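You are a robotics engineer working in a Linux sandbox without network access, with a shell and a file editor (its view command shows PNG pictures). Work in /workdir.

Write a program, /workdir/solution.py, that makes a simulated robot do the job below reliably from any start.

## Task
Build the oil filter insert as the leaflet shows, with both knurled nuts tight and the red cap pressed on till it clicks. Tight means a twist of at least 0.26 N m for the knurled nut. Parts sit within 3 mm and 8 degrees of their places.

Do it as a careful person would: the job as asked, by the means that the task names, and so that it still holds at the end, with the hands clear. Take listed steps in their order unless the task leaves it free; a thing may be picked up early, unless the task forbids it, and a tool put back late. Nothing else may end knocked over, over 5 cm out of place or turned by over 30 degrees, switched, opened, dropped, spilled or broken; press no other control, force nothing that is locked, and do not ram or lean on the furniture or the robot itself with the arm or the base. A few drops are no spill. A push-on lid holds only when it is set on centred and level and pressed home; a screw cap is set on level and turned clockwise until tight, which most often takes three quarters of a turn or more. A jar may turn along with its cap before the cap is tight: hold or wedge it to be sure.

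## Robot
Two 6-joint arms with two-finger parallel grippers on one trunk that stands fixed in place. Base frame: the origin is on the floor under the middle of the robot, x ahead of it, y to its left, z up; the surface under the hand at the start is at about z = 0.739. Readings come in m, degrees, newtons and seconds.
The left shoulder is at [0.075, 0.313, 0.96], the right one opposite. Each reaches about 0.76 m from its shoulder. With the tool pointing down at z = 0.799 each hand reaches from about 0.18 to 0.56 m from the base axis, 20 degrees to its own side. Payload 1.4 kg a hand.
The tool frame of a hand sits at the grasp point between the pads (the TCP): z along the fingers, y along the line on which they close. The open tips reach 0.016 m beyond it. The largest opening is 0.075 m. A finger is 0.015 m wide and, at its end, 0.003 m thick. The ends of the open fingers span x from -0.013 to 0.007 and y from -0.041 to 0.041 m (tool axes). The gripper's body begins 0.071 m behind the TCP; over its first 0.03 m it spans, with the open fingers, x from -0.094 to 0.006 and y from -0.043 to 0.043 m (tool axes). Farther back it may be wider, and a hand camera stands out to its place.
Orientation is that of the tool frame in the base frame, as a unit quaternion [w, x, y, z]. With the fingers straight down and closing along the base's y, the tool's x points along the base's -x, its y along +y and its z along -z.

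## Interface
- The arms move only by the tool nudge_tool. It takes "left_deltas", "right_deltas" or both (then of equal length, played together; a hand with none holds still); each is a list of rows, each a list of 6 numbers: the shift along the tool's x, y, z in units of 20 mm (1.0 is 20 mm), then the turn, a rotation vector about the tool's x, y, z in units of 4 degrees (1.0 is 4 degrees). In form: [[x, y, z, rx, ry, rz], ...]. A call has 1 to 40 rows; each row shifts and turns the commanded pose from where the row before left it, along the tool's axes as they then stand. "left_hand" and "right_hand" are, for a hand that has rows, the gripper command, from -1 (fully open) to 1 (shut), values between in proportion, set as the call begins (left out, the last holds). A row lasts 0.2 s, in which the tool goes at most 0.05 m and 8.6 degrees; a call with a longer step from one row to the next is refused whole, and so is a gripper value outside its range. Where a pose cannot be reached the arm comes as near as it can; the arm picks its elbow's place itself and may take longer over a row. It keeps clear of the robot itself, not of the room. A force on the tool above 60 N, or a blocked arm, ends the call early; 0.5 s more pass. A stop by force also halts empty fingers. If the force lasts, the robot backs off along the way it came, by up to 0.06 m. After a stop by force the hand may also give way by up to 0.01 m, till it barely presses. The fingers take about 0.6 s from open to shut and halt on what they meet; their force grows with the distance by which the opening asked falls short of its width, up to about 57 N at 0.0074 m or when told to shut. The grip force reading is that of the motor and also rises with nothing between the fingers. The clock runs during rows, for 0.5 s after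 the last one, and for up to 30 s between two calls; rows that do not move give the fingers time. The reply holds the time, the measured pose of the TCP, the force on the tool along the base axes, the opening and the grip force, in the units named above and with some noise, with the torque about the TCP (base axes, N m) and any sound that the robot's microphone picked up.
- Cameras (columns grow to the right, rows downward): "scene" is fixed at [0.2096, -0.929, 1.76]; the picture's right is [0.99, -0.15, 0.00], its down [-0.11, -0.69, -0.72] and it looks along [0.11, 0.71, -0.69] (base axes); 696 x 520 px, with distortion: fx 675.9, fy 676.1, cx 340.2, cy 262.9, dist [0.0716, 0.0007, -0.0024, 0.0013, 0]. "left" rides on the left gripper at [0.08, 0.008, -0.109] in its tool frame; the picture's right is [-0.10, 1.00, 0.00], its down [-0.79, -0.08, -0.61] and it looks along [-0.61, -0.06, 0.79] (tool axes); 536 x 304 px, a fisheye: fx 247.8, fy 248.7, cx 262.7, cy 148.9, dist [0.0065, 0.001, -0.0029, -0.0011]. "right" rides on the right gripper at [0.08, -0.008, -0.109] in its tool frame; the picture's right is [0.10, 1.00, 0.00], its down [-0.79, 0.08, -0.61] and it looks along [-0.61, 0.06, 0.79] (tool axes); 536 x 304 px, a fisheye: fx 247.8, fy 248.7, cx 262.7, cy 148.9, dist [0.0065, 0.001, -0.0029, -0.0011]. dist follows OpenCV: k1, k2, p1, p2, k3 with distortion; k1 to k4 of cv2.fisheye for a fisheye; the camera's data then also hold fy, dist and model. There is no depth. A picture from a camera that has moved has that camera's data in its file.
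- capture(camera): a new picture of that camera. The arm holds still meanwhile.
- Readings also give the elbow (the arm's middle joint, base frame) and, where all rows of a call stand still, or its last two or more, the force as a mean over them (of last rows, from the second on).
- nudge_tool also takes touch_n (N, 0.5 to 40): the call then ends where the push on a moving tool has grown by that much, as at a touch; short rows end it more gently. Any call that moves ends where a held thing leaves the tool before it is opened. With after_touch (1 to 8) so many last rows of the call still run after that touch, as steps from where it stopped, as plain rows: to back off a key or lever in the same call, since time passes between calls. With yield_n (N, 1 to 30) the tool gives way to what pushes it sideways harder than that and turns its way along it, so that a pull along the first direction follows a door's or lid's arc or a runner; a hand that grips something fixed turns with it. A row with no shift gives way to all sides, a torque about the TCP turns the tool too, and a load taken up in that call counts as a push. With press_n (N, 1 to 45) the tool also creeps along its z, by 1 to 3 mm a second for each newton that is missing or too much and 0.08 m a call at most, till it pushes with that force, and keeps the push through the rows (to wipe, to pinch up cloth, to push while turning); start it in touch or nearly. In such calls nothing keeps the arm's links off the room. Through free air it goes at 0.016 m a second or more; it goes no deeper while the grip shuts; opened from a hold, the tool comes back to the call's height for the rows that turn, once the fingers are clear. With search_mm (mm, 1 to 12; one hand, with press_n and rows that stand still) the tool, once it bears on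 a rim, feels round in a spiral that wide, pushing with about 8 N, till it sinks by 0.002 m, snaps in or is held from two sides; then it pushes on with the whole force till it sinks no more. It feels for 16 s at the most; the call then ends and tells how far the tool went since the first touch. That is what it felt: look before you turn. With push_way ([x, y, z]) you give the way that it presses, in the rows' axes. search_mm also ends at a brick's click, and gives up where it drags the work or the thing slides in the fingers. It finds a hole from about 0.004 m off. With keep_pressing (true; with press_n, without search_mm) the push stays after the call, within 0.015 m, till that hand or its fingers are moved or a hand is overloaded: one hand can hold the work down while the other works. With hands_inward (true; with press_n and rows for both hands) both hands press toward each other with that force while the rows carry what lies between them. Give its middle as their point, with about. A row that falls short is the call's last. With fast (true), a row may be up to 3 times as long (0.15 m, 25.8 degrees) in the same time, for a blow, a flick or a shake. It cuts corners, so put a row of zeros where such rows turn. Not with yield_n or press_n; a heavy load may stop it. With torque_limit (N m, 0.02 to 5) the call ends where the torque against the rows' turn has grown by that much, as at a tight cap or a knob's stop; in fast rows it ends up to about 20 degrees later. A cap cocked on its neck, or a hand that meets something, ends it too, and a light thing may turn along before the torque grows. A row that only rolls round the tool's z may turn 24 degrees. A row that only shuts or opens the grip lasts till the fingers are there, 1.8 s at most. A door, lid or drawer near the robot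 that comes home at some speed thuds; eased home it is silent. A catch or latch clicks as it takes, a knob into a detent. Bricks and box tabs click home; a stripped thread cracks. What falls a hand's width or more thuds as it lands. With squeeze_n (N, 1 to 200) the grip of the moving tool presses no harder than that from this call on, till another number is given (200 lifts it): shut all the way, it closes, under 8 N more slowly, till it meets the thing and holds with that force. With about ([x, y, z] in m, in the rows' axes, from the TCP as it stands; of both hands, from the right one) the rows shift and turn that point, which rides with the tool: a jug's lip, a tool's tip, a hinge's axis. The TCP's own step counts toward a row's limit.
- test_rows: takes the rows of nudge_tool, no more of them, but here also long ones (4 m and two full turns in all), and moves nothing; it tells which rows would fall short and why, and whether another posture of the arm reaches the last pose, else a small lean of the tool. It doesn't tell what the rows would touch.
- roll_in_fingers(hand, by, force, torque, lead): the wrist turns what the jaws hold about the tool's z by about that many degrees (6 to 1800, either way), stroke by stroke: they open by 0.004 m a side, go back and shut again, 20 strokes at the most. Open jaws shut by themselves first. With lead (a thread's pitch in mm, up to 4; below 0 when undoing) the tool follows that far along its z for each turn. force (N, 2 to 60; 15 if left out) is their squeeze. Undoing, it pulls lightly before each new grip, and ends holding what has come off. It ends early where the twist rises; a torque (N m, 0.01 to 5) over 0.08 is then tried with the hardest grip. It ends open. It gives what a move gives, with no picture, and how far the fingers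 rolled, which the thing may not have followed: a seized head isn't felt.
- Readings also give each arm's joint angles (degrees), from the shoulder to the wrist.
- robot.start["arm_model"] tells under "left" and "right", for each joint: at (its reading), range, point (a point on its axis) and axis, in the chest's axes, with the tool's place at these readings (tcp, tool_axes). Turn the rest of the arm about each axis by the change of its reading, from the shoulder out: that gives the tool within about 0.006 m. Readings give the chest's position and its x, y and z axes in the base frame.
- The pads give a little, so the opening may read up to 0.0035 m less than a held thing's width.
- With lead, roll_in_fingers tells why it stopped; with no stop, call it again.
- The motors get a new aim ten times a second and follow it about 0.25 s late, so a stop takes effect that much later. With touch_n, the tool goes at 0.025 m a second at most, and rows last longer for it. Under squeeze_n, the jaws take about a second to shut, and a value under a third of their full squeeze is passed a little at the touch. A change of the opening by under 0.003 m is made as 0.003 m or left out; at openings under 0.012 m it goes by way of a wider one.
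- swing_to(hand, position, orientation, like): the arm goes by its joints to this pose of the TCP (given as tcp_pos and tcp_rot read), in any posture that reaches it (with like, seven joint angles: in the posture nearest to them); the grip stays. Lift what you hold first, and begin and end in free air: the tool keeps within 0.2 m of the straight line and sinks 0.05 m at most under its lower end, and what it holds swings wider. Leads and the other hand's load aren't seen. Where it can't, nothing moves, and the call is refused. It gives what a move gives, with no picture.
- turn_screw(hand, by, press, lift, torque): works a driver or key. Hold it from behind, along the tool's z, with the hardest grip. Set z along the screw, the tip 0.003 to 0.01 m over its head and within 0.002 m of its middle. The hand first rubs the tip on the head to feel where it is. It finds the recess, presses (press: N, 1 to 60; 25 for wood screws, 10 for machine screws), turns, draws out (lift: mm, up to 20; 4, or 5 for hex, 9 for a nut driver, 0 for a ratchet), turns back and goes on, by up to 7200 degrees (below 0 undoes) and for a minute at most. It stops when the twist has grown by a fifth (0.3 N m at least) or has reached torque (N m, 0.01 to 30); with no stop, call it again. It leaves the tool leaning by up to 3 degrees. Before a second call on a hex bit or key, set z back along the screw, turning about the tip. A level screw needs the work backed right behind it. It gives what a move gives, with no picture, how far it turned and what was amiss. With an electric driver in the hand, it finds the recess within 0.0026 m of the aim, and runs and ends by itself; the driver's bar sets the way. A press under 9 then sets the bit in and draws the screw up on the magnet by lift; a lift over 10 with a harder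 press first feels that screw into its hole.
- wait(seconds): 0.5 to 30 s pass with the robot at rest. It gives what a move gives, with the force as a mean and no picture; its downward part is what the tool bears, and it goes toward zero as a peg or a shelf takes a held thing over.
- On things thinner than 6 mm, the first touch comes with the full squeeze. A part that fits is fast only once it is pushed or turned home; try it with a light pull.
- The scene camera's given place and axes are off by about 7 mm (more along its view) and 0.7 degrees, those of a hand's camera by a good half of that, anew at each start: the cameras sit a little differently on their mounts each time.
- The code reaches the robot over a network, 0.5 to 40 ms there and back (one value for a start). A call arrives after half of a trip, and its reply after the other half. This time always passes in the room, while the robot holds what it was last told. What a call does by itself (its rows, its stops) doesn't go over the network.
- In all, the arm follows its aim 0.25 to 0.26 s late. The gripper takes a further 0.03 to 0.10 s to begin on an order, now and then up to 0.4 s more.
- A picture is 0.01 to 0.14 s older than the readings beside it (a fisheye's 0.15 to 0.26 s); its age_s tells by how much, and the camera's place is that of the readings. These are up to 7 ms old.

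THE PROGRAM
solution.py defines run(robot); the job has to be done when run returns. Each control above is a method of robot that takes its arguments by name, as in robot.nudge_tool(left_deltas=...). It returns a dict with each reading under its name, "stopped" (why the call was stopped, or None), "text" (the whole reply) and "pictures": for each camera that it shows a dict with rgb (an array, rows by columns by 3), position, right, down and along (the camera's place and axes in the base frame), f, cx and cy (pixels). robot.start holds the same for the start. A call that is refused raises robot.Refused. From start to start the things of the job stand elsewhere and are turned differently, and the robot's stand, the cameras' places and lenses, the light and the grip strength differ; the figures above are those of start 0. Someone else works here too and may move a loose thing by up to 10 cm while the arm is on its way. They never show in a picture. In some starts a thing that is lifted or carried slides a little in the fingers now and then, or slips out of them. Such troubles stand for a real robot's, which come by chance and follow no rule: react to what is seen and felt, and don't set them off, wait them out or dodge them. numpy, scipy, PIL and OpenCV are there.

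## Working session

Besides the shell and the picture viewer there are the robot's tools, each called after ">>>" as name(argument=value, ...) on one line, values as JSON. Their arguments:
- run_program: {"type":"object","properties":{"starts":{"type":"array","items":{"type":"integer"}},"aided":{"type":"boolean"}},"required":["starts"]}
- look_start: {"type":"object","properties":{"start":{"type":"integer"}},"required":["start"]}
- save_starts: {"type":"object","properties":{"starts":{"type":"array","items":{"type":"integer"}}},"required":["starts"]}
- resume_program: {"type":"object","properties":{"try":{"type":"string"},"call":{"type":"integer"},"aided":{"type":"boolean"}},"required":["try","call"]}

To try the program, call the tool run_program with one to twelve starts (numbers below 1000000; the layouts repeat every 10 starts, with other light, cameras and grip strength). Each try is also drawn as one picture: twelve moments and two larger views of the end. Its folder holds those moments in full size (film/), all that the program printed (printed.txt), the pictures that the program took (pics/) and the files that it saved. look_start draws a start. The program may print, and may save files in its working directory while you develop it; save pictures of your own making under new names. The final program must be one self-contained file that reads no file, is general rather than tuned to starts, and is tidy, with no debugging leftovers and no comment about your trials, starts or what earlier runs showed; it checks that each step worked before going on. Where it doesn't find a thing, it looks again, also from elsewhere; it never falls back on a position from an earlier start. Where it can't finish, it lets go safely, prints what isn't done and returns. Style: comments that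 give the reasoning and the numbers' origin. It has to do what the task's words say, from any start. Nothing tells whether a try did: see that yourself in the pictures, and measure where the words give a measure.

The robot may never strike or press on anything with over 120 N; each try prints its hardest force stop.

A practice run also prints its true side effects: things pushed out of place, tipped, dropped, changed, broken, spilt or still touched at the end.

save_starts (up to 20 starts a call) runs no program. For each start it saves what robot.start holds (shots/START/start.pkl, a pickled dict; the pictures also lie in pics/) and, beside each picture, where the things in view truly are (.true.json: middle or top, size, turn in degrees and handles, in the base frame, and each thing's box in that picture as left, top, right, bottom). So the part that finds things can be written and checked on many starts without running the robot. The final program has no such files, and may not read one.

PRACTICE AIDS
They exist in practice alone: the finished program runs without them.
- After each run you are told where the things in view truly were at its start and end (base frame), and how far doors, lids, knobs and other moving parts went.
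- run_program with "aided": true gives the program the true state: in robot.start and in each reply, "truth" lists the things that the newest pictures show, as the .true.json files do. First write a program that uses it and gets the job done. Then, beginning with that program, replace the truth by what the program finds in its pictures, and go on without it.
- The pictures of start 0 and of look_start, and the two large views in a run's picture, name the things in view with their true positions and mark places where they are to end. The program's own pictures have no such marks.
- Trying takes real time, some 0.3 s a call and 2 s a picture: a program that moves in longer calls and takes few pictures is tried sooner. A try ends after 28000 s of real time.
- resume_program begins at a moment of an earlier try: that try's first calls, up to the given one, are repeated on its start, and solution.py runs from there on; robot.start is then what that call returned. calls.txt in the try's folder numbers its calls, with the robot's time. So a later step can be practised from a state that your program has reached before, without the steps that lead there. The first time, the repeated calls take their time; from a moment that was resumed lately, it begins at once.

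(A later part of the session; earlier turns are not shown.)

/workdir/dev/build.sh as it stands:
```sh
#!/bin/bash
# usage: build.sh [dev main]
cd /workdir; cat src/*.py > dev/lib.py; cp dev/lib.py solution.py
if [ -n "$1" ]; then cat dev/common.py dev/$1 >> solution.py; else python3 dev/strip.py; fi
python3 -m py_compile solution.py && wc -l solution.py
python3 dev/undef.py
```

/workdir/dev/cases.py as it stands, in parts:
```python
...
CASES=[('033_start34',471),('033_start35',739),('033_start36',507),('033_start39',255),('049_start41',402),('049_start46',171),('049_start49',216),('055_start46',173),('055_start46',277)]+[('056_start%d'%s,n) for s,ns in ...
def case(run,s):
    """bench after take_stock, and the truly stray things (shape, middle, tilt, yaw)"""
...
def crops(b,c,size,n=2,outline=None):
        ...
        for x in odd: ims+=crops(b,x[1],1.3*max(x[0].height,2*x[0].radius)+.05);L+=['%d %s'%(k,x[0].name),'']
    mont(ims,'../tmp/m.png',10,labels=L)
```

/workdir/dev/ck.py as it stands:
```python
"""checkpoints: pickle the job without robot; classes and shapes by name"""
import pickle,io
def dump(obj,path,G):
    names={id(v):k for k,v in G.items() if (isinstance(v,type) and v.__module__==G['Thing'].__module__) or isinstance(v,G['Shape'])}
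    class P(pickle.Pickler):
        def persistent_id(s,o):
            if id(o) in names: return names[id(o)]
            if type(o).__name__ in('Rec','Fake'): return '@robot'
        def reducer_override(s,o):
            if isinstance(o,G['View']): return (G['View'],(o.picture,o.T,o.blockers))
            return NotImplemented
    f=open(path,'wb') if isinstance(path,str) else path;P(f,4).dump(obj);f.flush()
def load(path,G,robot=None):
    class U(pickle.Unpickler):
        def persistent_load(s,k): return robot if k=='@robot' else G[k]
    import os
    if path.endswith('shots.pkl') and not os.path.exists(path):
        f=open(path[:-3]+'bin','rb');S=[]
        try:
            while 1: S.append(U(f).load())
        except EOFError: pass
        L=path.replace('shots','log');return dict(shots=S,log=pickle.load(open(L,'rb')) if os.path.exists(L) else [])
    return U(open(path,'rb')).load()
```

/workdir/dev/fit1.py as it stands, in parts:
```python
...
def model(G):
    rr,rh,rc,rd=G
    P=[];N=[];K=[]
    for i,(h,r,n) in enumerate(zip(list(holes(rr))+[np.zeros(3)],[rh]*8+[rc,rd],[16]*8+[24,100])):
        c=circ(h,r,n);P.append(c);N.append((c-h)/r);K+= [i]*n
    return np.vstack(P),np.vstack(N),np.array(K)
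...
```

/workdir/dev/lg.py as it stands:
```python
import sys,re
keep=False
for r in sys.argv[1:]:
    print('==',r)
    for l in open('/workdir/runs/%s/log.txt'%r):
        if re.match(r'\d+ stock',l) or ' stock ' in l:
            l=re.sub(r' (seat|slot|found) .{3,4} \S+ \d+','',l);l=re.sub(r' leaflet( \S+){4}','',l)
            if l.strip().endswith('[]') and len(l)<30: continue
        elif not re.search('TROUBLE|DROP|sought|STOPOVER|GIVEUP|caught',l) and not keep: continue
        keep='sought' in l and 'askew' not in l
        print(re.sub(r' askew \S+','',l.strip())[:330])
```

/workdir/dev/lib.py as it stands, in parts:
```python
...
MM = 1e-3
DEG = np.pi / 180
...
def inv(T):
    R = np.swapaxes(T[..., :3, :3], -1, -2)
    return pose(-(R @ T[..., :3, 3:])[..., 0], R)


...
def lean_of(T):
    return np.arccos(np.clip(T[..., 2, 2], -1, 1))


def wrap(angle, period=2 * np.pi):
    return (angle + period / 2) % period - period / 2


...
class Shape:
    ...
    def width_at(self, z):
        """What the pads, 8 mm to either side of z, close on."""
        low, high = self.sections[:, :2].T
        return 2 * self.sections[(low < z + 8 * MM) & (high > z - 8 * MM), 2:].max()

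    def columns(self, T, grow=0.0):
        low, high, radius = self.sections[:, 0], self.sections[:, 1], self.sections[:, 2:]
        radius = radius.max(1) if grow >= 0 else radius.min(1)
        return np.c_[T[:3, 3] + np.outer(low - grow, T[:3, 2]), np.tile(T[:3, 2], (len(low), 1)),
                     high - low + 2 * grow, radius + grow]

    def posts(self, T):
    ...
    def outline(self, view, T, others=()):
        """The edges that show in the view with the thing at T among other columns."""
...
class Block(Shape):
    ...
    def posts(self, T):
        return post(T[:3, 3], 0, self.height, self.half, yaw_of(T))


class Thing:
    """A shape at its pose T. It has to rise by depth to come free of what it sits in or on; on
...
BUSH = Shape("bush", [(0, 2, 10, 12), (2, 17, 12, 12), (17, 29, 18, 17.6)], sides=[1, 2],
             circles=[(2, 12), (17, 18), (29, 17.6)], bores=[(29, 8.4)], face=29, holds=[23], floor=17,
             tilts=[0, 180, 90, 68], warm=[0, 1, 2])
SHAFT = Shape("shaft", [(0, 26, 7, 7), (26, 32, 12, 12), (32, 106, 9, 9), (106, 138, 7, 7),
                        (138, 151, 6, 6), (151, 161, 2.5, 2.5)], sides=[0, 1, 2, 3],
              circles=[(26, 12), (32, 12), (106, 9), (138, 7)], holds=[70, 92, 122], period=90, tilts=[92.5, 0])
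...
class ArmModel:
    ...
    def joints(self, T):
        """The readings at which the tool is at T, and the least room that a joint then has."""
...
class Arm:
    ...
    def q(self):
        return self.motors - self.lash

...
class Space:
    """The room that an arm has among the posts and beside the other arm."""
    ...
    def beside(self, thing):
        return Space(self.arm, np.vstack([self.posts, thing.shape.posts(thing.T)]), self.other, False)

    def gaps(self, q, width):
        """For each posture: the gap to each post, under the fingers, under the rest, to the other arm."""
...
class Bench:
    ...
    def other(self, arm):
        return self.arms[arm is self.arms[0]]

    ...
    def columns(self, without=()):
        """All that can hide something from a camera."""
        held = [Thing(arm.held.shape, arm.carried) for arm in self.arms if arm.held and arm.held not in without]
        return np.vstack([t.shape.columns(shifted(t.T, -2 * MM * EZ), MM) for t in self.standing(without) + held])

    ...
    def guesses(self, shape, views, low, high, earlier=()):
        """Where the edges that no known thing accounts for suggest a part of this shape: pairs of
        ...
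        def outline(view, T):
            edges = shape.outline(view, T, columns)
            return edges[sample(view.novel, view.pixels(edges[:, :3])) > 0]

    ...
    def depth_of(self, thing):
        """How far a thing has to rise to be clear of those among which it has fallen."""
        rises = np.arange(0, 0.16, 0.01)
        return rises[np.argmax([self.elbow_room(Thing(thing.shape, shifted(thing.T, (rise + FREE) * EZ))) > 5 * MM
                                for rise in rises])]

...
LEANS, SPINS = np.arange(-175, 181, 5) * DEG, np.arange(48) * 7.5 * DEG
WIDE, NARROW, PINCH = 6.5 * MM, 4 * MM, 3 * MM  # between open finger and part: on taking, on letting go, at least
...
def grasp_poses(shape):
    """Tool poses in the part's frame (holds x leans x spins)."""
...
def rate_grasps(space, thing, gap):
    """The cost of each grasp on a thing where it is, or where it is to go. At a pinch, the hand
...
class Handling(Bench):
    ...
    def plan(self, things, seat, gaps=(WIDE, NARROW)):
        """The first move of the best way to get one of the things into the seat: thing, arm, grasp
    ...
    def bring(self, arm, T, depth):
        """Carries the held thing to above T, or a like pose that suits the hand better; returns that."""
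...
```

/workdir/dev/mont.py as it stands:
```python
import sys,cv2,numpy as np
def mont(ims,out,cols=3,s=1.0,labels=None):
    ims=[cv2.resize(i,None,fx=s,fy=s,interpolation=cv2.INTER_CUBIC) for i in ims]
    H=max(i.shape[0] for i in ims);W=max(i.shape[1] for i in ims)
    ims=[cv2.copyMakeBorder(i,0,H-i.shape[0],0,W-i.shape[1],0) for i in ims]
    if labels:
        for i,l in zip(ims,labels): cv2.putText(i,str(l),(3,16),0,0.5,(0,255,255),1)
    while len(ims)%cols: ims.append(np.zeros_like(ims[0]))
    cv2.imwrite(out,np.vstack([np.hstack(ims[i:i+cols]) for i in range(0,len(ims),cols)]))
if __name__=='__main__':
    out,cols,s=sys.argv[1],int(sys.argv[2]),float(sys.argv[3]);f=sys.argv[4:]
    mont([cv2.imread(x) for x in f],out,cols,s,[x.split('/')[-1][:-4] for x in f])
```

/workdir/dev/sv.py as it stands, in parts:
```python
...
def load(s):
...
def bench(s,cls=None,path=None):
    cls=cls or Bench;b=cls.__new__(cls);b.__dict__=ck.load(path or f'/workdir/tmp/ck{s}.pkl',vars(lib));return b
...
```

>>> run_program(starts=[60,61])

```text
start 60: the program ran to its end; ended at 1765 s after 816 calls; force stops 0; side effects: none; picture: runs/057_start60/film.png
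truly, at the start (base frame, m): filter candle middle [0.41, 0.287, 0.811], turned -86.0 degrees; filter candle middle [0.465, 0.291, 0.811], turned -86.0 degrees; filter candle middle [0.414, 0.231, 0.811], turned -86.0 degrees; filter candle middle [0.47, 0.235, 0.811], turned -86.0 degrees; filter candle middle [0.38, -0.123, 0.811], turned -89.0 degrees; filter candle middle [0.436, -0.122, 0.811], turned -89.0 degrees; filter candle middle [0.381, -0.179, 0.811], turned -89.0 degrees; filter candle middle [0.437, -0.178, 0.811], turned -89.0 degrees; distance tube middle [0.312, 0.464, 0.821], turned -84.0 degrees; distance tube middle [0.324, 0.349, 0.821], turned -84.0 degrees; bronze bush middle [0.312, 0.239, 0.754], turned -147.0 degrees; drive shaft middle [0.318, 0.406, 0.826], turned -84.0 degrees; top plate middle [0.48, -0.3, 0.75], turned -93.0 degrees; gear wheel middle [0.312, 0.013, 0.746], turned 176.0 degrees; retaining cap middle [0.409, 0.397, 0.747], turned -70.0 degrees; knurled nut middle [0.315, -0.075, 0.747], turned -8.0 degrees
truly, at the end (base frame, m): filter candle middle [0.435, 0.097, 0.827], turned -66.0 degrees; filter candle middle [0.418, 0.028, 0.827], turned -125.0 degrees; filter candle middle [0.506, 0.102, 0.827], turned -106.0 degrees; filter candle middle [0.442, 0.0, 0.827], turned -102.0 degrees; filter candle middle [0.529, 0.074, 0.827], turned -86.0 degrees; filter candle middle [0.532, 0.037, 0.827], turned -66.0 degrees; filter candle middle [0.513, 0.006, 0.827], turned -76.0 degrees; filter candle middle [0.416, 0.065, 0.827], turned -50.0 degrees; distance tube middle [0.47, 0.111, 0.829], turned -100.0 degrees; distance tube middle [0.478, -0.009, 0.829], turned -131.0 degrees; bronze bush middle [0.474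, 0.052, 0.777], turned -162.0 degrees; top plate middle [0.474, 0.052, 0.891], turned -86.0 degrees; gear wheel middle [0.473, 0.051, 0.909], turned -176.0 degrees; retaining cap middle [0.473, 0.052, 0.924], turned -120.0 degrees; knurled nut middle [0.469, 0.111, 0.894], turned 18.0 degrees; knurled nut middle [0.478, -0.009, 0.894], turned 157.0 degrees
The oil filter insert is built.

start 61: the program ran to its end; ended at 2062 s after 1015 calls; force stops 0; side effects: none; picture: runs/057_start61/film.png
truly, at the start (base frame, m): filter candle middle [0.487, 0.209, 0.806], turned -94.0 degrees; filter candle middle [0.543, 0.205, 0.806], turned -94.0 degrees; filter candle middle [0.484, 0.153, 0.806], turned -94.0 degrees; filter candle middle [0.54, 0.149, 0.806], turned -94.0 degrees; filter candle middle [0.498, -0.123, 0.806], turned -103.0 degrees; filter candle middle [0.552, -0.135, 0.806], turned -103.0 degrees; filter candle middle [0.485, -0.177, 0.806], turned -103.0 degrees; filter candle middle [0.54, -0.19, 0.806], turned -103.0 degrees; distance tube middle [0.491, 0.444, 0.816], turned -116.0 degrees; distance tube middle [0.439, 0.34, 0.816], turned -116.0 degrees; bronze bush middle [0.631, 0.158, 0.749], turned -132.0 degrees; drive shaft middle [0.465, 0.392, 0.82], turned -116.0 degrees; top plate middle [0.524, -0.329, 0.745], turned -96.0 degrees; gear wheel middle [0.376, -0.211, 0.741], turned -92.0 degrees; retaining cap middle [0.686, 0.289, 0.742], turned 158.0 degrees; knurled nut middle [0.408, 0.106, 0.742], turned -160.0 degrees
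truly, at the end (base frame, m): filter candle middle [0.532, 0.022, 0.822], turned -107.0 degrees; filter candle middle [0.555, 0.05, 0.822], turned -85.0 degrees; filter candle middle [0.529, -0.015, 0.822], turned -109.0 degrees; filter candle middle [0.626, 0.046, 0.822], turned -102.0 degrees; filter candle middle [0.549, -0.046, 0.822], turned -124.0 degrees; filter candle middle [0.643, -0.023, 0.822], turned -89.0 degrees; filter candle middle [0.645, 0.014, 0.822], turned -94.0 degrees; filter candle middle [0.619, -0.051, 0.822], turned -89.0 degrees; distance tube middle [0.582, -0.06, 0.824], turned -163.0 degrees; distance tube middle [0.591, 0.06, 0.824], turned -178.0 degrees; bronze bush middle [0.588, 0.0, 0.772], turned -112.0 degrees; drive shaft middle [0.588, 0.0, 0.84], turned 176.0 degrees; top plate middle [0.587, 0.0, 0.885], turned -95.0 degrees; gear wheel middle [0.588, 0.0, 0.904], turned -94.0 degrees; retaining cap middle [0.588, 0.0, 0.919], turned 133.0 degrees; knurled nut middle [0.583, -0.06, 0.888], turned 164.0 degrees
The oil filter insert is built.
```

```bash
cd /workdir; cp solution.py tmp/final_057.py; grep -h "top p [lr]" runs/056_start58/log.txt | cut -c1-420; grep -h "shaft [lr]" runs/049_start49/log.txt | head -1| cut -c1-420; cd dev; cat t70.py; cat rec.py
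```

```text
570 top p r 30/15  seen 0.0,0.5,0.1 88 at -2.1,-0.1,-2.1 grip -0.5,0.4,-0.0 91  grip -0.0,-0.0,-0.1 87  hover 0.3,0.4,38.4 grip 1.0,0.0,-0.9 86  grip -0.0,0.0,0.0 85  TROUBLE 596 the right arm was stopped in row 4 (right hand): the force on the tool passed its limit at 62 N (the readings are from after the stop); the commanded pose is now the measured one
136 shaft l 45/70  seen 0.9,0.2,-0.2 82 at 2.3,0.6,1.7 grip 0.1,-0.3,-0.7 81  grip 0.1,-0.1,-0.0 84 B hover -0.2,-0.2,29.3 TROUBLE 157 the left arm was stopped in row 5 (left hand): the force on the tool passed its limit at 151 N (the readings are from after the stop); the commanded pose is now the measured one
import pickle,sys
run=sys.argv[1];lo,hi=map(int,sys.argv[2:4]);last=None
for n,k,a,r in pickle.load(open('../runs/%s/log.pkl'%run,'rb')):
    if lo<=n<=hi and r.get('truth'):
        cur=[(t['name'][:8],tuple(t['centre']),t.get('yaw'),t.get('tilt')) for t in r['truth']]
        seen=globals().setdefault('S',set());new=[c for c in cur if c not in seen];seen|=set(cur)
        h=[x for x in('left','right') if x+'_deltas' in a]
        if last: print(n,k[:4],*[(x[0],len(a[x+'_deltas']),r[x+'_tcp_pos'],r[x+'_width']) for x in h],*new[:3],(r.get('stopped') or '')[:60],r.get('heard') or '')
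        last=cur
import pickle,time,numpy as np
class Rec:
    """proxy that counts and logs the calls"""
    def __init__(s,robot,n=0): s._r=robot;s.start=robot.start;s.Refused=robot.Refused;s.n=n;s.log=[]
    def __getattr__(s,k):
        if k.startswith('_'): raise AttributeError(k)
        f=getattr(s._r,k)
        def call(**a):
            r=f(**a);s.n+=1
            s.log.append((s.n,k,a,{x:y for x,y in r.items() if x!='pictures'}));return r
        return call
```

```bash
cd /workdir/dev; ls -l --time-style=full-iso ../runs/057_start60 ../runs/057_start61 | cut -c30-; python3 t70.py 056_start58 585 593 | cut -c1-330; python3 t70.py 049_start49 152 158 | cut -c1-330;  python3 t70.py 049_start44 783 793 | cut -c1-330
```

```text
798 1970-01-01 00:00:00.000000000 +0000 calls.txt
096 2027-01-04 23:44:04.165354665 +0000 film
039 1970-01-01 00:00:00.000000000 +0000 film.png
288 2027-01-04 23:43:20.217096759 +0000 pics
 32 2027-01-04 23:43:23.733352732 +0000 printed.txt
220 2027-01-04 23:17:13.444874610 +0000 solution.py



617 1970-01-01 00:00:00.000000000 +0000 calls.txt
096 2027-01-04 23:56:57.645391642 +0000 film
467 1970-01-01 00:00:00.000000000 +0000 film.png
288 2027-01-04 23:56:21.889929461 +0000 pics
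 32 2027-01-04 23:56:24.997390081 +0000 printed.txt
220 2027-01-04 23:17:13.442967237 +0000 solution.py
586 nudg ('r', 5, [0.5051, 0.0022, 0.9481], 0.0354) ('top plat', (0.511, 0.003, 0.932), -93.0, 0)  
587 nudg ('r', 4, [0.5058, 0.0006, 0.945], 0.0354) ('top plat', (0.51, 0.003, 0.929), -93.0, 0)  
588 nudg ('r', 4, [0.5066, -0.0, 0.943], 0.0354) ('top plat', (0.511, 0.003, 0.927), -93.0, 0)  
589 nudg ('r', 5, [0.5052, -0.0002, 0.9289], 0.0356) ('top plat', (0.51, 0.002, 0.913), -93.0, 1)  
590 nudg ('r', 6, [0.5057, 0.0003, 0.9164], 0.0354) ('filter c', (0.548, 0.049, 0.828), -82.0, 1) ('filter c', (0.568, 0.017, 0.826), -88.0, 0) ('filter c', (0.566, -0.019, 0.826), -43.0, 0) stopped in row 4 (right hand): the force on the tool passed  
591 nudg ('r', 7, [0.4989, -0.0066, 0.9446], 0.0354) ('filter c', (0.548, 0.049, 0.826), -78.0, 0) ('bronze b', (0.509, 0.005, 0.792), -27.0, 7) ('drive sh', (0.505, -0.001, 0.862), 103.0, 5)  
592 wait  
593 capt  
153 nudg ('l', 4, [0.5599, -0.0493, 0.8786], 0.0171) ('drive sh', (0.561, -0.042, 0.878), -85.0, 0)  
154 nudg ('l', 4, [0.5602, -0.0487, 0.8769], 0.0171) ('drive sh', (0.561, -0.042, 0.876), -85.0, 0)  
155 nudg ('l', 5, [0.5606, -0.0477, 0.8646], 0.0171) ('drive sh', (0.561, -0.041, 0.864), -85.0, 0)  
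156 nudg ('l', 5, [0.5965, -0.0497, 0.9205], 0.0131) ('bronze b', (0.56, -0.045, 0.778), 3.0, 1) ('drive sh', (0.598, -0.04, 0.861), 180.0, 9) stopped in row 5 (left hand): the force on the tool passed i thud
157 nudg ('l', 6, [0.5774, -0.0697, 0.9187], 0.0129) ('bronze b', (0.563, -0.039, 0.788), 13.0, 25) ('drive sh', (0.592, -0.067, 0.861), 174.0, 8)  
158 nudg ('l', 30, [0.5526, 0.3528, 0.9095], 0.0129) ('filter c', (0.49, 0.216, 0.812), -70.0, 0) ('filter c', (0.542, 0.236, 0.812), -72.0, 0) ('filter c', (0.509, 0.165, 0.812), -69.0, 0)  
784 nudg ('l', 4, [0.4763, -0.0001, 0.9476], 0.0166) ('retainin', (0.476, -0.005, 0.935), -159.0, 1)  
785 nudg ('l', 4, [0.476, -0.0007, 0.9466], 0.0166) ('retainin', (0.476, -0.005, 0.934), -159.0, 1)  
786 nudg ('l', 5, [0.4751, -0.0023, 0.9347], 0.0166) ('retainin', (0.476, -0.005, 0.922), -159.0, 1)  
787 nudg ('l', 4, [0.4751, -0.0023, 0.9347], 0.0166)  
788 nudg ('l', 4, [0.4751, -0.0025, 0.9344], 0.0166) ('retainin', (0.476, -0.005, 0.922), -159.0, 0)  
789 nudg ('l', 7, [0.4738, -0.0003, 0.9296], 0.0166) ('drive sh', (0.476, -0.004, 0.842), -101.0, 0) ('gear whe', (0.476, -0.004, 0.906), -102.0, 0) ('retainin', (0.476, -0.004, 0.921), -162.0, 0)  snap
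790 nudg ('l', 16, [0.474, -0.0, 0.9296], 0.0166)  
791 nudg ('l', 4, [0.4752, 0.0023, 0.9292], 0.0166) ('retainin', (0.476, -0.004, 0.921), -162.0, 1)  
792 nudg ('l', 22, [0.4795, -0.0021, 0.9293], 0.017) ('drive sh', (0.477, -0.004, 0.842), -64.0, 0) ('gear whe', (0.477, -0.005, 0.906), -64.0, 0) ('retainin', (0.477, -0.005, 0.924), -169.0, 1) stopped in row 11 (left hand): the force on the tool passed  pop
793 nudg ('l', 4, [0.4778, -0.0019, 0.93], 0.027) ('gear whe', (0.477, -0.004, 0.906), -64.0, 0) ('retainin', (0.477, -0.004, 0.922), -169.0, 0)  
```

```bash
cd /workdir; cat src/g_space.py src/d_hand.py; cat dev/t69.py
```

```text
# ---------------------------------------------------------------- clearance and routes

def post_gaps(centres, radii, posts):
    """The least gap between each set of balls (sets x balls x 3) and each post, up to 4 cm."""
    gaps = np.full((len(centres), len(posts)), 40 * MM)
    x, y, z = np.moveaxis(centres.astype(np.float32), -1, 0)
    reach = (radii + 40 * MM).astype(np.float32)
    for k, (px, py, yaw, length, width, radius, top) in enumerate(posts.tolist()):
        size = reach + (radius + np.hypot(length, width))
        i, j = np.nonzero((z - reach < top) & (abs(x - px) < size) & (abs(y - py) < size))
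        if len(i):
            dx, dy, up = x[i, j] - px, y[i, j] - py, z[i, j] - top
            u = abs(dx * np.cos(yaw) + dy * np.sin(yaw)) - length
            v = abs(dy * np.cos(yaw) - dx * np.sin(yaw)) - width
            out = corner_gap(u, v) - radius
            np.minimum.at(gaps[:, k], i, corner_gap(out, up) - radii[j])
    return gaps


def corner_gap(u, v):
    return np.hypot(np.maximum(u, 0), np.maximum(v, 0)) + np.minimum(np.maximum(u, v), 0)


class Space:
    """The room that an arm has among the posts and beside the other arm."""
    APART = 30 * MM  # the robot stops short of its own limbs at about half of this

    def __init__(self, arm, posts, other=None, loaded=True):
        self.arm, self.posts, self.other, self.loaded = arm, posts, other, loaded
        self.others = None
        if other:
            centres, radii = other.balls(other.q, other.width)
            self.others = centres[radii > 7 * MM], radii[radii > 7 * MM] + self.APART

    def beside(self, thing):
        return Space(self.arm, np.vstack([self.posts, thing.shape.posts(thing.T)]), self.other, False)

    def gaps(self, q, width):
        """For each posture: the gap to each post, under the fingers, under the rest, to the other arm."""
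        centres, radii = self.arm.balls(q, width, self.loaded)
        under = centres[..., 2] - radii
        fingers = 2 * len(FINGER_BALLS)
        apart = np.full(len(q), 40 * MM)
        if self.others:
            big = radii > 7 * MM
            between = cdist(centres[:, big].reshape(-1, 3), self.others[0]) - self.others[1]
            apart = (between.min(1).reshape(len(q), -1) - radii[big]).min(1)
        return np.c_[post_gaps(centres, radii, self.posts), under[:, :fingers].min(1),
                     under[:, fingers:].min(1), apart]

    def clearance(self, q, width):
        return self.gaps(np.atleast_2d(q), width).min(1)

    def route(self, goal, width, rng):
        """Corner postures of a short clear way to goal, as wide as can be had, or None.

        Near its two ends the way may be as tight as these ends are."""
        ends = np.array([self.arm.q, goal])
        tight = self.clearance(ends, width) - 2 * MM

        def advance(a, b):
            """How much of the straight leg from a to b is clear (0 to 1)."""
            leg = np.linspace(a, b, int(stride(a, b) / (8 * MM)) + 3)[1:]
            wanted = np.minimum((tight + 0.1 * stride(leg[:, None], ends)).min(1), margin * MM)
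            return np.logical_and.accumulate(self.clearance(leg, width) >= wanted).mean()

        for count, margin in ((30, 22), (100, 14), (250, 9), (700, 5)):
            way = joined_trees(ends, self.cloud(ends, count, rng), advance)
            if way:
                return shortened(shortened(way[::-1], advance)[::-1], advance)[1:]
        return None

    def cloud(self, ends, count, rng):
        """Postures straight above and behind the two ends, and count more about the way between."""
        poses = [shifted(T, (up * EZ - back * unit(T[:3, 2] * [1, 1, 0])) * MM)
                 for back, up in grid([0, 30, 90], [170, 100, 45]) for T in self.arm.model.tool(ends)]
        T = self.arm.model.tool(ends[0] + np.outer(rng.uniform(-0.3, 1.3, count).clip(0, 1), ends[1] - ends[0]))
        size = rng.uniform(0.3, 1, (count, 1))
        shift = rng.uniform([-0.16, -0.1, -0.03], [0.05, 0.1, 0.25], (count, 3)) * size
        swing = Rotation.from_rotvec(rng.normal([0, -0.2, 0], [0.2, 0.3, 0.4], (count, 3)) * size)
        q, room = self.arm.model.joints(np.vstack([poses, pose(T[:, :3, 3] + shift, swing.as_matrix() @ T[:, :3, :3])]))
        return q[room > 1 * DEG]


def stride(a, b):
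    """About how far the hand goes between two postures."""
    return norm((a - b) * [0.55, 0.5, 0.45, 0.28, 0.22, 0.14], axis=-1)


def joined_trees(ends, cloud, advance):
    """Grows a tree of clear legs from each end, by turns toward the cloud and toward each other."""
    def grow(tree, target):
        branch = tree[np.argmin(stride(np.array([branch[-1] for branch in tree]), target))]
        share = advance(branch[-1], target)
        if share > 0:
            branch = branch + [branch[-1] + (target - branch[-1]) * (1 if share == 1 else 0.8 * share)]
            tree.append(branch)
        return branch, share == 1

    trees = [[[end]] for end in ends]
    for target, side in itertools.product([ends[1], *cloud], (0, 1)):
        branch, _ = grow(trees[side], target)
        other, met = grow(trees[1 - side], branch[-1])
        if met:
            return (branch + other[-2::-1])[::1 - 2 * side]
    return None


def shortened(way, advance):
    """The way with each corner put as far along it as a clear leg reaches."""
    marks = [way[0]] + [q for a, b in zip(way, way[1:]) for q in np.linspace(a, b, int(stride(a, b) / 0.06) + 2)[1:]]
    kept = [0]
    while kept[-1] < len(marks) - 1:
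        at = kept[-1]
        kept.append(next((k for k in range(len(marks) - 1, at + 1, -1) if advance(marks[at], marks[k]) == 1), at + 1))
    return [marks[k] for k in kept]


# ---------------------------------------------------------------- the hand
# Tool frame, mm. The spans are those of the robot's description; the fingers' taper, the
# camera's stalk and the motor were measured in pictures of one hand taken by the other.

OPEN = 75 * MM
FINGER = np.array([  # corners of one finger: x, thickness from the pad outward, z
    [4, 0, 16], [-3, -0.6, 16], [4, 2, 16], [-3, 2, 16], [7, 0, 8], [7, 3, 8], [7, 23, -54],
    [7, 23, -66], [7, 3, -66], [-90, 3, -66], [-90, 23, -66], [-90, 3, -60], [-90, 23, -60]]) * MM
FINGERTIP = np.array([4, 0, 16]) * MM  # the edge with which the shut, leaning hand touches a level top
BODY = grid([-94, 7], [-43, 43], [-60, -125]) * MM
FINGER_EDGES = np.array([  # the edges of a finger that the hand's camera sees against the room
    [[7, 2.4, 11], [7, 5.9, -8]], [[7, 6.6, -14], [7, 15.1, -34]], [[-8, -0.6, 9], [-52, 2.6, -36]]]) * MM


def hand_blockers(width, camera):
    """Fingers and body as convex pieces (rows of plane equations) in the camera's frame."""
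    pieces = [(FINGER + EY * width / 2) * [1, side, 1] for side in (-1, 1)] + [BODY]
    planes = [ConvexHull(apply(inv(camera), corners)).equations for corners in pieces]
    return [np.unique(p.round(6), axis=0) - [0, 0, 0, 0.5 * MM] for p in planes]


def finger_outline(width):
    edges = []
    for side in (-1, 1):
        for (a, b), out in zip(FINGER_EDGES, (1, 1, -1)):
            a, b = ((p + EY * width / 2) * [1, side, 1] for p in (a, b))
            edges.append(line_edge(a, b, EY * side * out, 1, 1.5 * MM))
    return np.vstack(edges)


# For clearance the hand is a set of balls: rows of x, y, z and radius.
FINGER_BALLS = np.vstack([  # z, thickness there, and the x of both edges
    ball_row([front - t / 2, t / 2, z], [back + t / 2, t / 2, z], t / 2, count)
    for z, t, front, back, count in [
        (14.5, 3, 5, -4, 2), (9, 3.2, 7, -9, 3), (2, 4.4, 7, -16, 4), (-6, 5.8, 7, -24, 5),
        (-15, 7.5, 7, -33, 5), (-25, 11, 7, -43, 5), (-36, 16, 7, -56, 5), (-52, 23, 7, -95, 7)]]) * MM
BODY_BALLS = np.vstack(
    [ball_row([1, -38, z], [1, 38, z], 6, 7) for z in (-70, -95)]                    # the rail's edges
    + [ball_row([x, -28, -84], [x, 28, -84], 18, 3) for x in (-15, -46, -78)]        # the rail
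    + [ball_row([-44, 0, -120], [-44, 0, -170], 38, 3),                              # the motors
       ball_row([0, 0, -122], [66, 0, -122], 10, 6),                                 # the stalk
       ball_row([88, -9, -120], [88, 9, -120], 17, 3)]) * MM                         # the camera


def hand_balls(width):
    finger = FINGER_BALLS + [0, width / 2, 0, 0]
    return np.vstack([finger, finger * [1, -1, 1, 1], BODY_BALLS])
"""offline plan for run 033 layouts with gaps to shaft / candles / rods"""
from sv import *
import sys,glob
lib.note=lambda *a:None;lib.say=lambda *a,**k:None
def first(s): return bench(0,Job,min(glob.glob('../runs/033_start%s/ck*.pkl'%s),key=lambda f:int(f.split('/ck')[-1][:-4])))
if __name__=='__main__':
  for s in sys.argv[1:]:
    b=first(s);out=[];t=time.time()
    for seat in b.seats:
        arm,x,i,pl=b.plan([t for t in b.things if t.shape is seat.shape and t not in b.seats],seat)
        sh=seat.shape;arm.held,arm.grip=x,inv(grasp_poses(sh)[i]);arm.width=sh.width_at(sh.holds[i[0]]);b.go=lambda *a:None
        T=b.bring(arm,seat.T,seat.depth)@inv(arm.grip);arm.held=None;q=arm.model.joints(T)[0];c,r=arm.balls(q[None],arm.width+2*NARROW)
        g=[min([post_gaps(c,r,t.shape.posts(t.T)).min() for t in b.things if t.shape in k and t is not x]+[.04])*1e3 for k in([SHAFT],[CANDLE],[ROD,TUBE])]
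        out.append('%s%.0f/%.0f%s(%s)'%(arm.name[0],LEANS[i[1]]/DEG,sh.holds[i[0]]*1e3,'' if pl is seat else '!!',''.join('%s%.0f'%(k,v) for k,v in zip('scr',g) if v<5)));b.things.remove(x);b.things.append(seat);arm.width=OPEN
    print(s,'%.0fs'%(time.time()-t),' '.join(out).replace('()',''))
```

```bash
cd /workdir/dev; cat > t91.py <<'E'
from sv import *
import sys,glob
lib.note=lambda *a:None;lib.say=lambda *a,**k:None
def first(s): return bench(0,Job,min(glob.glob('../runs/049_start%s/ck*.pkl'%s),key=lambda f:int(f.split('/ck')[-1][:-4])))
for s in range(40,50):
    b=first(s);b.tried=[]
    bush,seat=b.seats[:2];b.things=[t for t in b.things if t.shape is not BUSH]+[bush]
    arm,x,i,pl=b.plan([t for t in b.things if t.shape is SHAFT],seat)
    arm.held,arm.grip=x,inv(grasp_poses(SHAFT)[i]);arm.width=18*MM;b.go=lambda *a:None
    T=b.bring(arm,seat.T,seat.depth)@inv(arm.grip);arm.motors=arm.model.joints(T)[0]
    o=b.other(arm);cost=rate_grasps(Space(o,b.posts(o,[bush]),arm),bush,NARROW)
    k=np.unravel_index(cost.argmin(),cost.shape)
    print(s,arm.name,round(LEANS[i[1]]/DEG),SHAFT.holds[i[0]],'heading',round(np.arctan2(T[1,2],T[0,2])/DEG),'| helper',cost.min().round(2),round(LEANS[k[1]]/DEG),round(SPINS[k[2]]/DEG),np.isfinite(cost).sum())
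E
python3 t91.py; ls ../runs/049_start4{0,2,3}/ck1[2-5]*.pkl
```

```text
../runs/049_start40/ck136.pkl
../runs/049_start42/ck136.pkl
../runs/049_start43/ck136.pklTraceback (most recent call last):
  File "/workdir/dev/t91.py", line 10, in <module>
    T=b.bring(arm,seat.T,seat.depth)@inv(arm.grip);arm.motors=arm.model.joints(T)[0]
      ~~~~~~~^^^^^^^^^^^^^^^^^^^^^^^
  File "/workdir/dev/lib.py", line 1906, in bring
    shape = arm.held.shape
            ^^^^^^^^^^^^^^
AttributeError: 'Arm' object has no attribute 'shape'
```

```bash
cd /workdir/dev; sed -i 's/arm,x,i,pl=/x,arm,i,pl=/' t91.py t69.py; python3 t91.py
```

```text
40 left 25 0.092 heading -53 | helper inf -175 0 0
41 left 40 0.092 heading -22 | helper inf -175 0 0
42 left 30 0.092 heading -45 | helper inf -175 0 0
43 left 25 0.092 heading -38 | helper inf -175 0 0
44 left 25 0.092 heading -15 | helper inf -175 0 0
45 left 40 0.092 heading -22 | helper inf -175 0 0
46 left 45 0.07 heading -8 | helper inf -175 0 0
47 left 25 0.092 heading -15 | helper inf -175 0 0
48 left 25 0.092 heading -30 | helper inf -175 0 0
49 left 40 0.092 heading -30 | helper inf -175 0 0
```

```bash
cd /workdir/dev; cat > t91.py <<'E'
from sv import *
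import sys,glob
lib.note=lambda *a:None;lib.say=lambda *a,**k:None
def first(s): return bench(0,Job,min(glob.glob('../runs/049_start%s/ck*.pkl'%s),key=lambda f:int(f.split('/ck')[-1][:-4])))
for s in range(40,50):
    b=first(s);b.tried=[]
    bush,seat=b.seats[:2];b.things=[t for t in b.things if t.shape is not BUSH]+[bush]
    x,arm,i,pl=b.plan([t for t in b.things if t.shape is SHAFT],seat);o=b.other(arm)
    c1=rate_grasps(Space(arm,b.posts(arm,[x])),seat,NARROW);c2=rate_grasps(Space(o,b.posts(o,[bush])),bush,NARROW)
    I2=np.argwhere(c2<1);q2=o.model.joints(bush.T@grasp_poses(BUSH)[tuple(I2.T)])[0];out=[]
    tk=rate_grasps(Space(arm,b.posts(arm,[x])),x,WIDE).min(2)
    for same in (1,0):
        best=(-1,)
        for k in np.argwhere(c1<1):
            if same and tuple(k[:2])!=tuple(i[:2]) or tk[k[0],k[1]]>1: continue
            arm.motors=arm.model.joints(seat.T@grasp_poses(SHAFT)[tuple(k)])[0];arm.width=.018
            g=Space(o,np.zeros((0,7)),arm).gaps(q2,.044)[:,-1];j=g.argmax()
            best=max(best,(round(g[j],3),SHAFT.holds[k[0]],round(LEANS[k[1]]/DEG),round(wrap(SPINS[k[2]])/DEG),round(LEANS[I2[j,1]]/DEG),round(wrap(SPINS[I2[j,2]])/DEG)))
        out.append(np.array(best).tolist())
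    print(s,*out)
E
python3 t91.py
```

```text
40 [-0.029, 0.092, 25.0, -90.0, 65.0, -15.0] [-0.011, 0.122, 15.0, -38.0, 65.0, -15.0]
41 [-0.037, 0.092, 40.0, -52.0, 65.0, 22.0] [-0.022, 0.122, 60.0, -82.0, 65.0, 22.0]
42 [-0.032, 0.092, 30.0, -52.0, 65.0, 22.0] [-0.016, 0.122, 30.0, -60.0, 65.0, 22.0]
43 [-0.029, 0.092, 25.0, -60.0, 65.0, 22.0] [-0.006, 0.122, 0.0, 22.0, 65.0, 22.0]
44 [-0.028, 0.092, 25.0, -105.0, 65.0, -22.0] [-0.009, 0.122, -65.0, 90.0, -45.0, 165.0]
45 [-0.037, 0.092, 40.0, -52.0, 65.0, 22.0] [-0.011, 0.122, -65.0, 90.0, -45.0, 157.0]
46 [-0.05, 0.07, 45.0, 7.0, 65.0, -8.0] [-0.025, 0.122, 45.0, -67.0, 65.0, -8.0]
47 [-0.028, 0.092, 25.0, -105.0, 65.0, -22.0] [-0.011, 0.122, 60.0, -105.0, 65.0, 22.0]
48 [-0.029, 0.092, 25.0, -60.0, 65.0, 22.0] [-0.014, 0.122, -60.0, 90.0, -40.0, 157.0]
49 [-0.037, 0.092, 40.0, -52.0, 65.0, 22.0] [-0.02, 0.122, 40.0, -67.0, 65.0, 15.0]
```

```bash
cd /workdir/dev; cat > t92.py <<'E'
"""natural rattles of bush and shaft"""
import pickle,glob,sys,numpy as np
for f in sorted(sum([glob.glob('../runs/%s*/log.pkl'%p) for p in sys.argv[1:]],[])):
    try: log=pickle.load(open(f,'rb'))
    except Exception: continue
    S={};out=[];z0=None;last=-9;bz=[]
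    for n,k,a,r in log:
        T={t['name']:t for t in r.get('truth') or []};old=dict(S);S.update(T)
        if 'bronze bush' not in S or 'drive shaft' not in S: continue
        b,s=(np.array(S[k]['centre'])*1e3 for k in('bronze bush','drive shaft'))
        if z0 is None and np.hypot(*(b-s)[:2])<4 and 60<(s-b)[2]<110: z0=b[2];n0=n;c0=b
        if z0 is None: continue
        d=[abs((S[k]['yaw']-old[k]['yaw']+180)%360-180) for k in('bronze bush','drive shaft')]
        if (d[0]>6 or d[1]>8) and n-last>3:
            lv=lambda k,h:round(old[k]['centre'][2]*1e3-z0-h) if k in old and np.hypot(*(np.array(old[k]['centre'])*1e3-c0)[:2])<6 else None
            ph=[(k[0],v) for k,h in(('drive shaft',69),('top plate',113.5),('gear wheel',132),('retaining cap',147.5)) if (v:=lv(k,h)) is not None]
            h='left' if 'left_deltas' in a else 'right'
            out.append('%d(+%d)%s b%.0f s%.0f dz%.0f/%.0f%s%s'%(n,n-n0,ph[-1:] and '%s%d'%ph[-1],*d,b[2]-z0,s[2]-z0-69,' open' if a.get(h+'_hand',1)<1 else '',' STOP'*bool(r.get('stopped'))));last=n
            if abs(b[2]-z0)>3 or np.hypot(*(b-s)[:2])>8: break
    print(f[8:-8].replace('_start','/'),'-' if z0 is None else '; '.join(out[:4]))
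E
python3 t92.py 022 032 033 049 050 055 056
```

```text
032/0 
032/28 
033/30 801(+649)g11 b7 s64 dz0/0
033/31 
033/32 159(+7)d2 b35 s3 dz0/4
033/33 161(+9)d0 b117 s31 dz0/2; 815(+663)g14 b2 s23 dz0/1; 827(+675)g13 b74 s96 dz0/0
033/34 162(+9)d0 b9 s19 dz0/1; 419(+266)[] b0 s67 dz17/-96 open
033/35 686(+412)t36 b3 s124 dz1/2
033/36 222(+69)d0 b178 s172 dz-18/-828
033/37 838(+686)g0 b31 s1 dz0/0; 880(+728)r0 b19 s5 dz0/9 STOP
033/38 
033/39 185(+30)d9 b103 s3 dz0/30; 189(+34)d28 b34 s0 dz0/39
049/40 
049/41 
049/42 
049/43 
049/44 792(+638)r0 b0 s37 dz0/0 STOP; 799(+645)r2 b18 s0 dz0/0
049/45 511(+357)t36 b83 s84 dz5/5
049/46 -
049/47 161(+7)d0 b82 s1 dz0/3
049/48 
049/49 156(+5)d17 b72 s95 dz0/14 STOP
050/46 -
055/46 -
056/50 
056/51 408(+249)d0 b117 s149 dz-5/-58 open
056/52 1111(+759)r2 b6 s15 dz0/1 STOP; 1199(+847)r2 b37 s10 dz0/0 STOP
056/53 
056/54 836(+623)t26 b114 s153 dz0/0; 1213(+1000)r2 b31 s14 dz0/0 STOP
056/55 
056/56 -
056/57 -
056/58 590(+362)t24 b85 s164 dz17/17 STOP
056/59 800(+575)r2 b2 s57 dz0/0 STOP
```

```bash
cd /workdir/dev
cat > t93.py <<'E'
from cases import *
import sys
for k in map(int,sys.argv[1:]):
    b,odd=case(*CASES[k])
    for shape in {x[0] for x in odd}:
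        C=[x for x in odd if x[0] is shape];c=C[0][1][:2]
        s,g=b.guesses(shape,b.views,c-.04,c+.04)[0];g.depth=g.mouth=b.depth_of(g);b.things.append(g)
        seat=next(x for x in b.seats if x.shape is shape and x not in b.things);t0=time.time()
        try:
            x,arm,i,pl=b.plan([g],seat);res='%s %.0f %s'%(arm.name[0],LEANS[i[1]]/DEG,'' if pl is seat else 'stop %.0f'%(lean_of(pl.T)/DEG))
        except Trouble as e: res='FAIL'
        print(k,shape.name,(g.middle*1e3).round(),round(lean_of(g.T)/DEG),'depth',round(g.depth*1e3),res,'%.0fs'%(time.time()-t0),flush=True)
E
python3 t93.py 0 2 4 6 8 10 12 14 16 18 20 22 > ../tmp/a.txt & python3 t93.py 3 5 7 9 11 13 15 19 21 23 > ../tmp/b.txt; wait; cat ../tmp/a.txt ../tmp/b.txt | sort -n
```

```text
0 bush [-26.  39.  54.] 1 depth 0 l 25  0s
0 shaft [-203.  351.   -4.] 103 depth 0 FAIL 7s
2 bush [-76. 128.  16.] 68 depth 0 FAIL 7s
3 bush [30. -1. 55.] 68 depth 0 r 95 stop 68 3s
3 shaft [132. 171.   9.] 90 depth 30 l 120 stop 92 7s
4 candle [ 50. 136.   5.] 86 depth 0 FAIL 7s
5 bush [-153.   18.   18.] 90 depth 0 l 60  0s
6 bush [ 2.  2. 47.] 24 depth 10 l -30 stop 0 3s
7 bush [-214.   82.   18.] 89 depth 0 r 55  0s
8 shaft [-121.  221.   30.] 95 depth 110 l 60  0s
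9 candle [-46. 209.  88.] 0 depth 0 l 20  0s
10 top plate [  31. -172.   24.] 10 depth 0 FAIL 3s
11 shaft [-44.  57. 120.] 0 depth 0 l 30  0s
12 candle [   1. -278.   28.] 102 depth 0 r 65  0s
13 cap [ 59.   3. 154.] 2 depth 0 l 60  0s
14 bush [-154.  -10.   16.] 75 depth 10 l 40  0s
15 shaft [ 14. 273.  79.] 0 depth 0 l 25  0s
16 candle [ 30. 135.  63.] 0 depth 0 l 15  0s
18 cap [-10.  -7. 185.] 1 depth 10 r 25  0s
19 bush [ 19. 223.  15.] 69 depth 0 l -40  0s
20 candle [-79.  46.   7.] 100 depth 50 FAIL 6s
21 bush [-103.    9.   15.] 68 depth 10 l 35  0s
22 bush [-182.  -84.   18.] 89 depth 0 l 55  0s
23 shaft [  5. 276.  80.] 0 depth 0 l 25  0s
```

```bash
cd /workdir/dev; cat > t94.py <<'E'
from cases import *
import sys
ims=[]
def why(b,g):
    shape=g.shape
    for arm in b.arms:
        sp=Space(arm,b.posts(arm,[g])).beside(g);P=g.T@grasp_poses(shape)[0];I=np.argwhere(P[...,2,2]<-np.cos(68*DEG));q,room=arm.model.joints(P[tuple(I.T)]);I=I[room>0];q=q[room>0]
        if not len(q): print(' ',arm.name,'no reach');continue
        G=sp.gaps(q,shape.width_at(shape.holds[0])+2*PINCH);j=G.min(1).argmax();k=G[j].argmin()
        print(' ',arm.name,len(q),'best gap %.1f lean %.0f'%(G[j,k]*1e3,LEANS[I[j,0]]/DEG),'at',k,'of',len(sp.posts),(sp.posts[min(k,len(sp.posts)-1)]*1e3).round())
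for k in (2,21,10):
    b,odd=case(*CASES[k]);shape=odd[0][0];c=odd[0][1][:2]
    s,g=b.guesses(shape,b.views,c-.04,c+.04)[0]
    if k==21:
        S=ck.load('../runs/056_start56/shots.pkl',vars(lib))['shots'];i=[s['n'] for s in S].index(177);g=Thing(*S[i+3]['things'][-1]);print(g.shape.name,g.middle*1e3,lean_of(g.T)/DEG,b.depth_of(g))
    print(k);why(b,g);ims+=crops(b,g.middle,.12+g.shape.radius,3,lambda v:g.shape.outline(v,g.T,b.columns()))
mont(ims,'../tmp/m.png',6)
E
python3 t94.py; python3 lg.py 056_start56 | cut -c1-300
```

```text
2
  left 412 best gap 2.9 lean -15 at 85 of 86 [  -83.   125. -2761.     6.    11.     7.    38.]
  right 248 best gap 3.0 lean -35 at 85 of 86 [  -83.   125. -2761.     6.    11.     7.    38.]
bush [110.58  31.52  19.33] 53.827662299868045 0.0
21
  left 295 best gap -3.8 lean -35 at 91 of 92 [ 104.   33. 2936.    5.    7.   11.   42.]
  right 153 best gap -11.6 lean -20 at 15 of 92 [ 0.  0.  0.  0.  0. 78. 40.]
10
  left 76 best gap -11.9 lean 55 at 90 of 92 [  29. -172.  -34.    1.    1.   74.   33.]
  right 365 best gap -10.6 lean 15 at 90 of 92 [  29. -172.  -34.    1.    1.   74.   33.]
== 056_start56
109 bush l 35/23  seen -0.2,0.7,0.7 83 at 0.6,0.7,0.4 grip -0.3,-0.1,-0.2 82 B DROP 122 [-77.  18.  83.] TROUBLE 124 the bush slipped out of the fingers
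173 stock 16 lacking ['bush']
sought bush -109.5,11.0,17.5 94 34 sought bush 105.1,11.5,17.9 94 29241 stock 32 lacking ['bush']
sought bush -105.1,11.9,17.8 85 43 sought bush 94.3,42.2,27.1 87 27 sought bush 98.1,61.0,19.7 158 28 GIVEUP 269 no loose bush is to be seen
```

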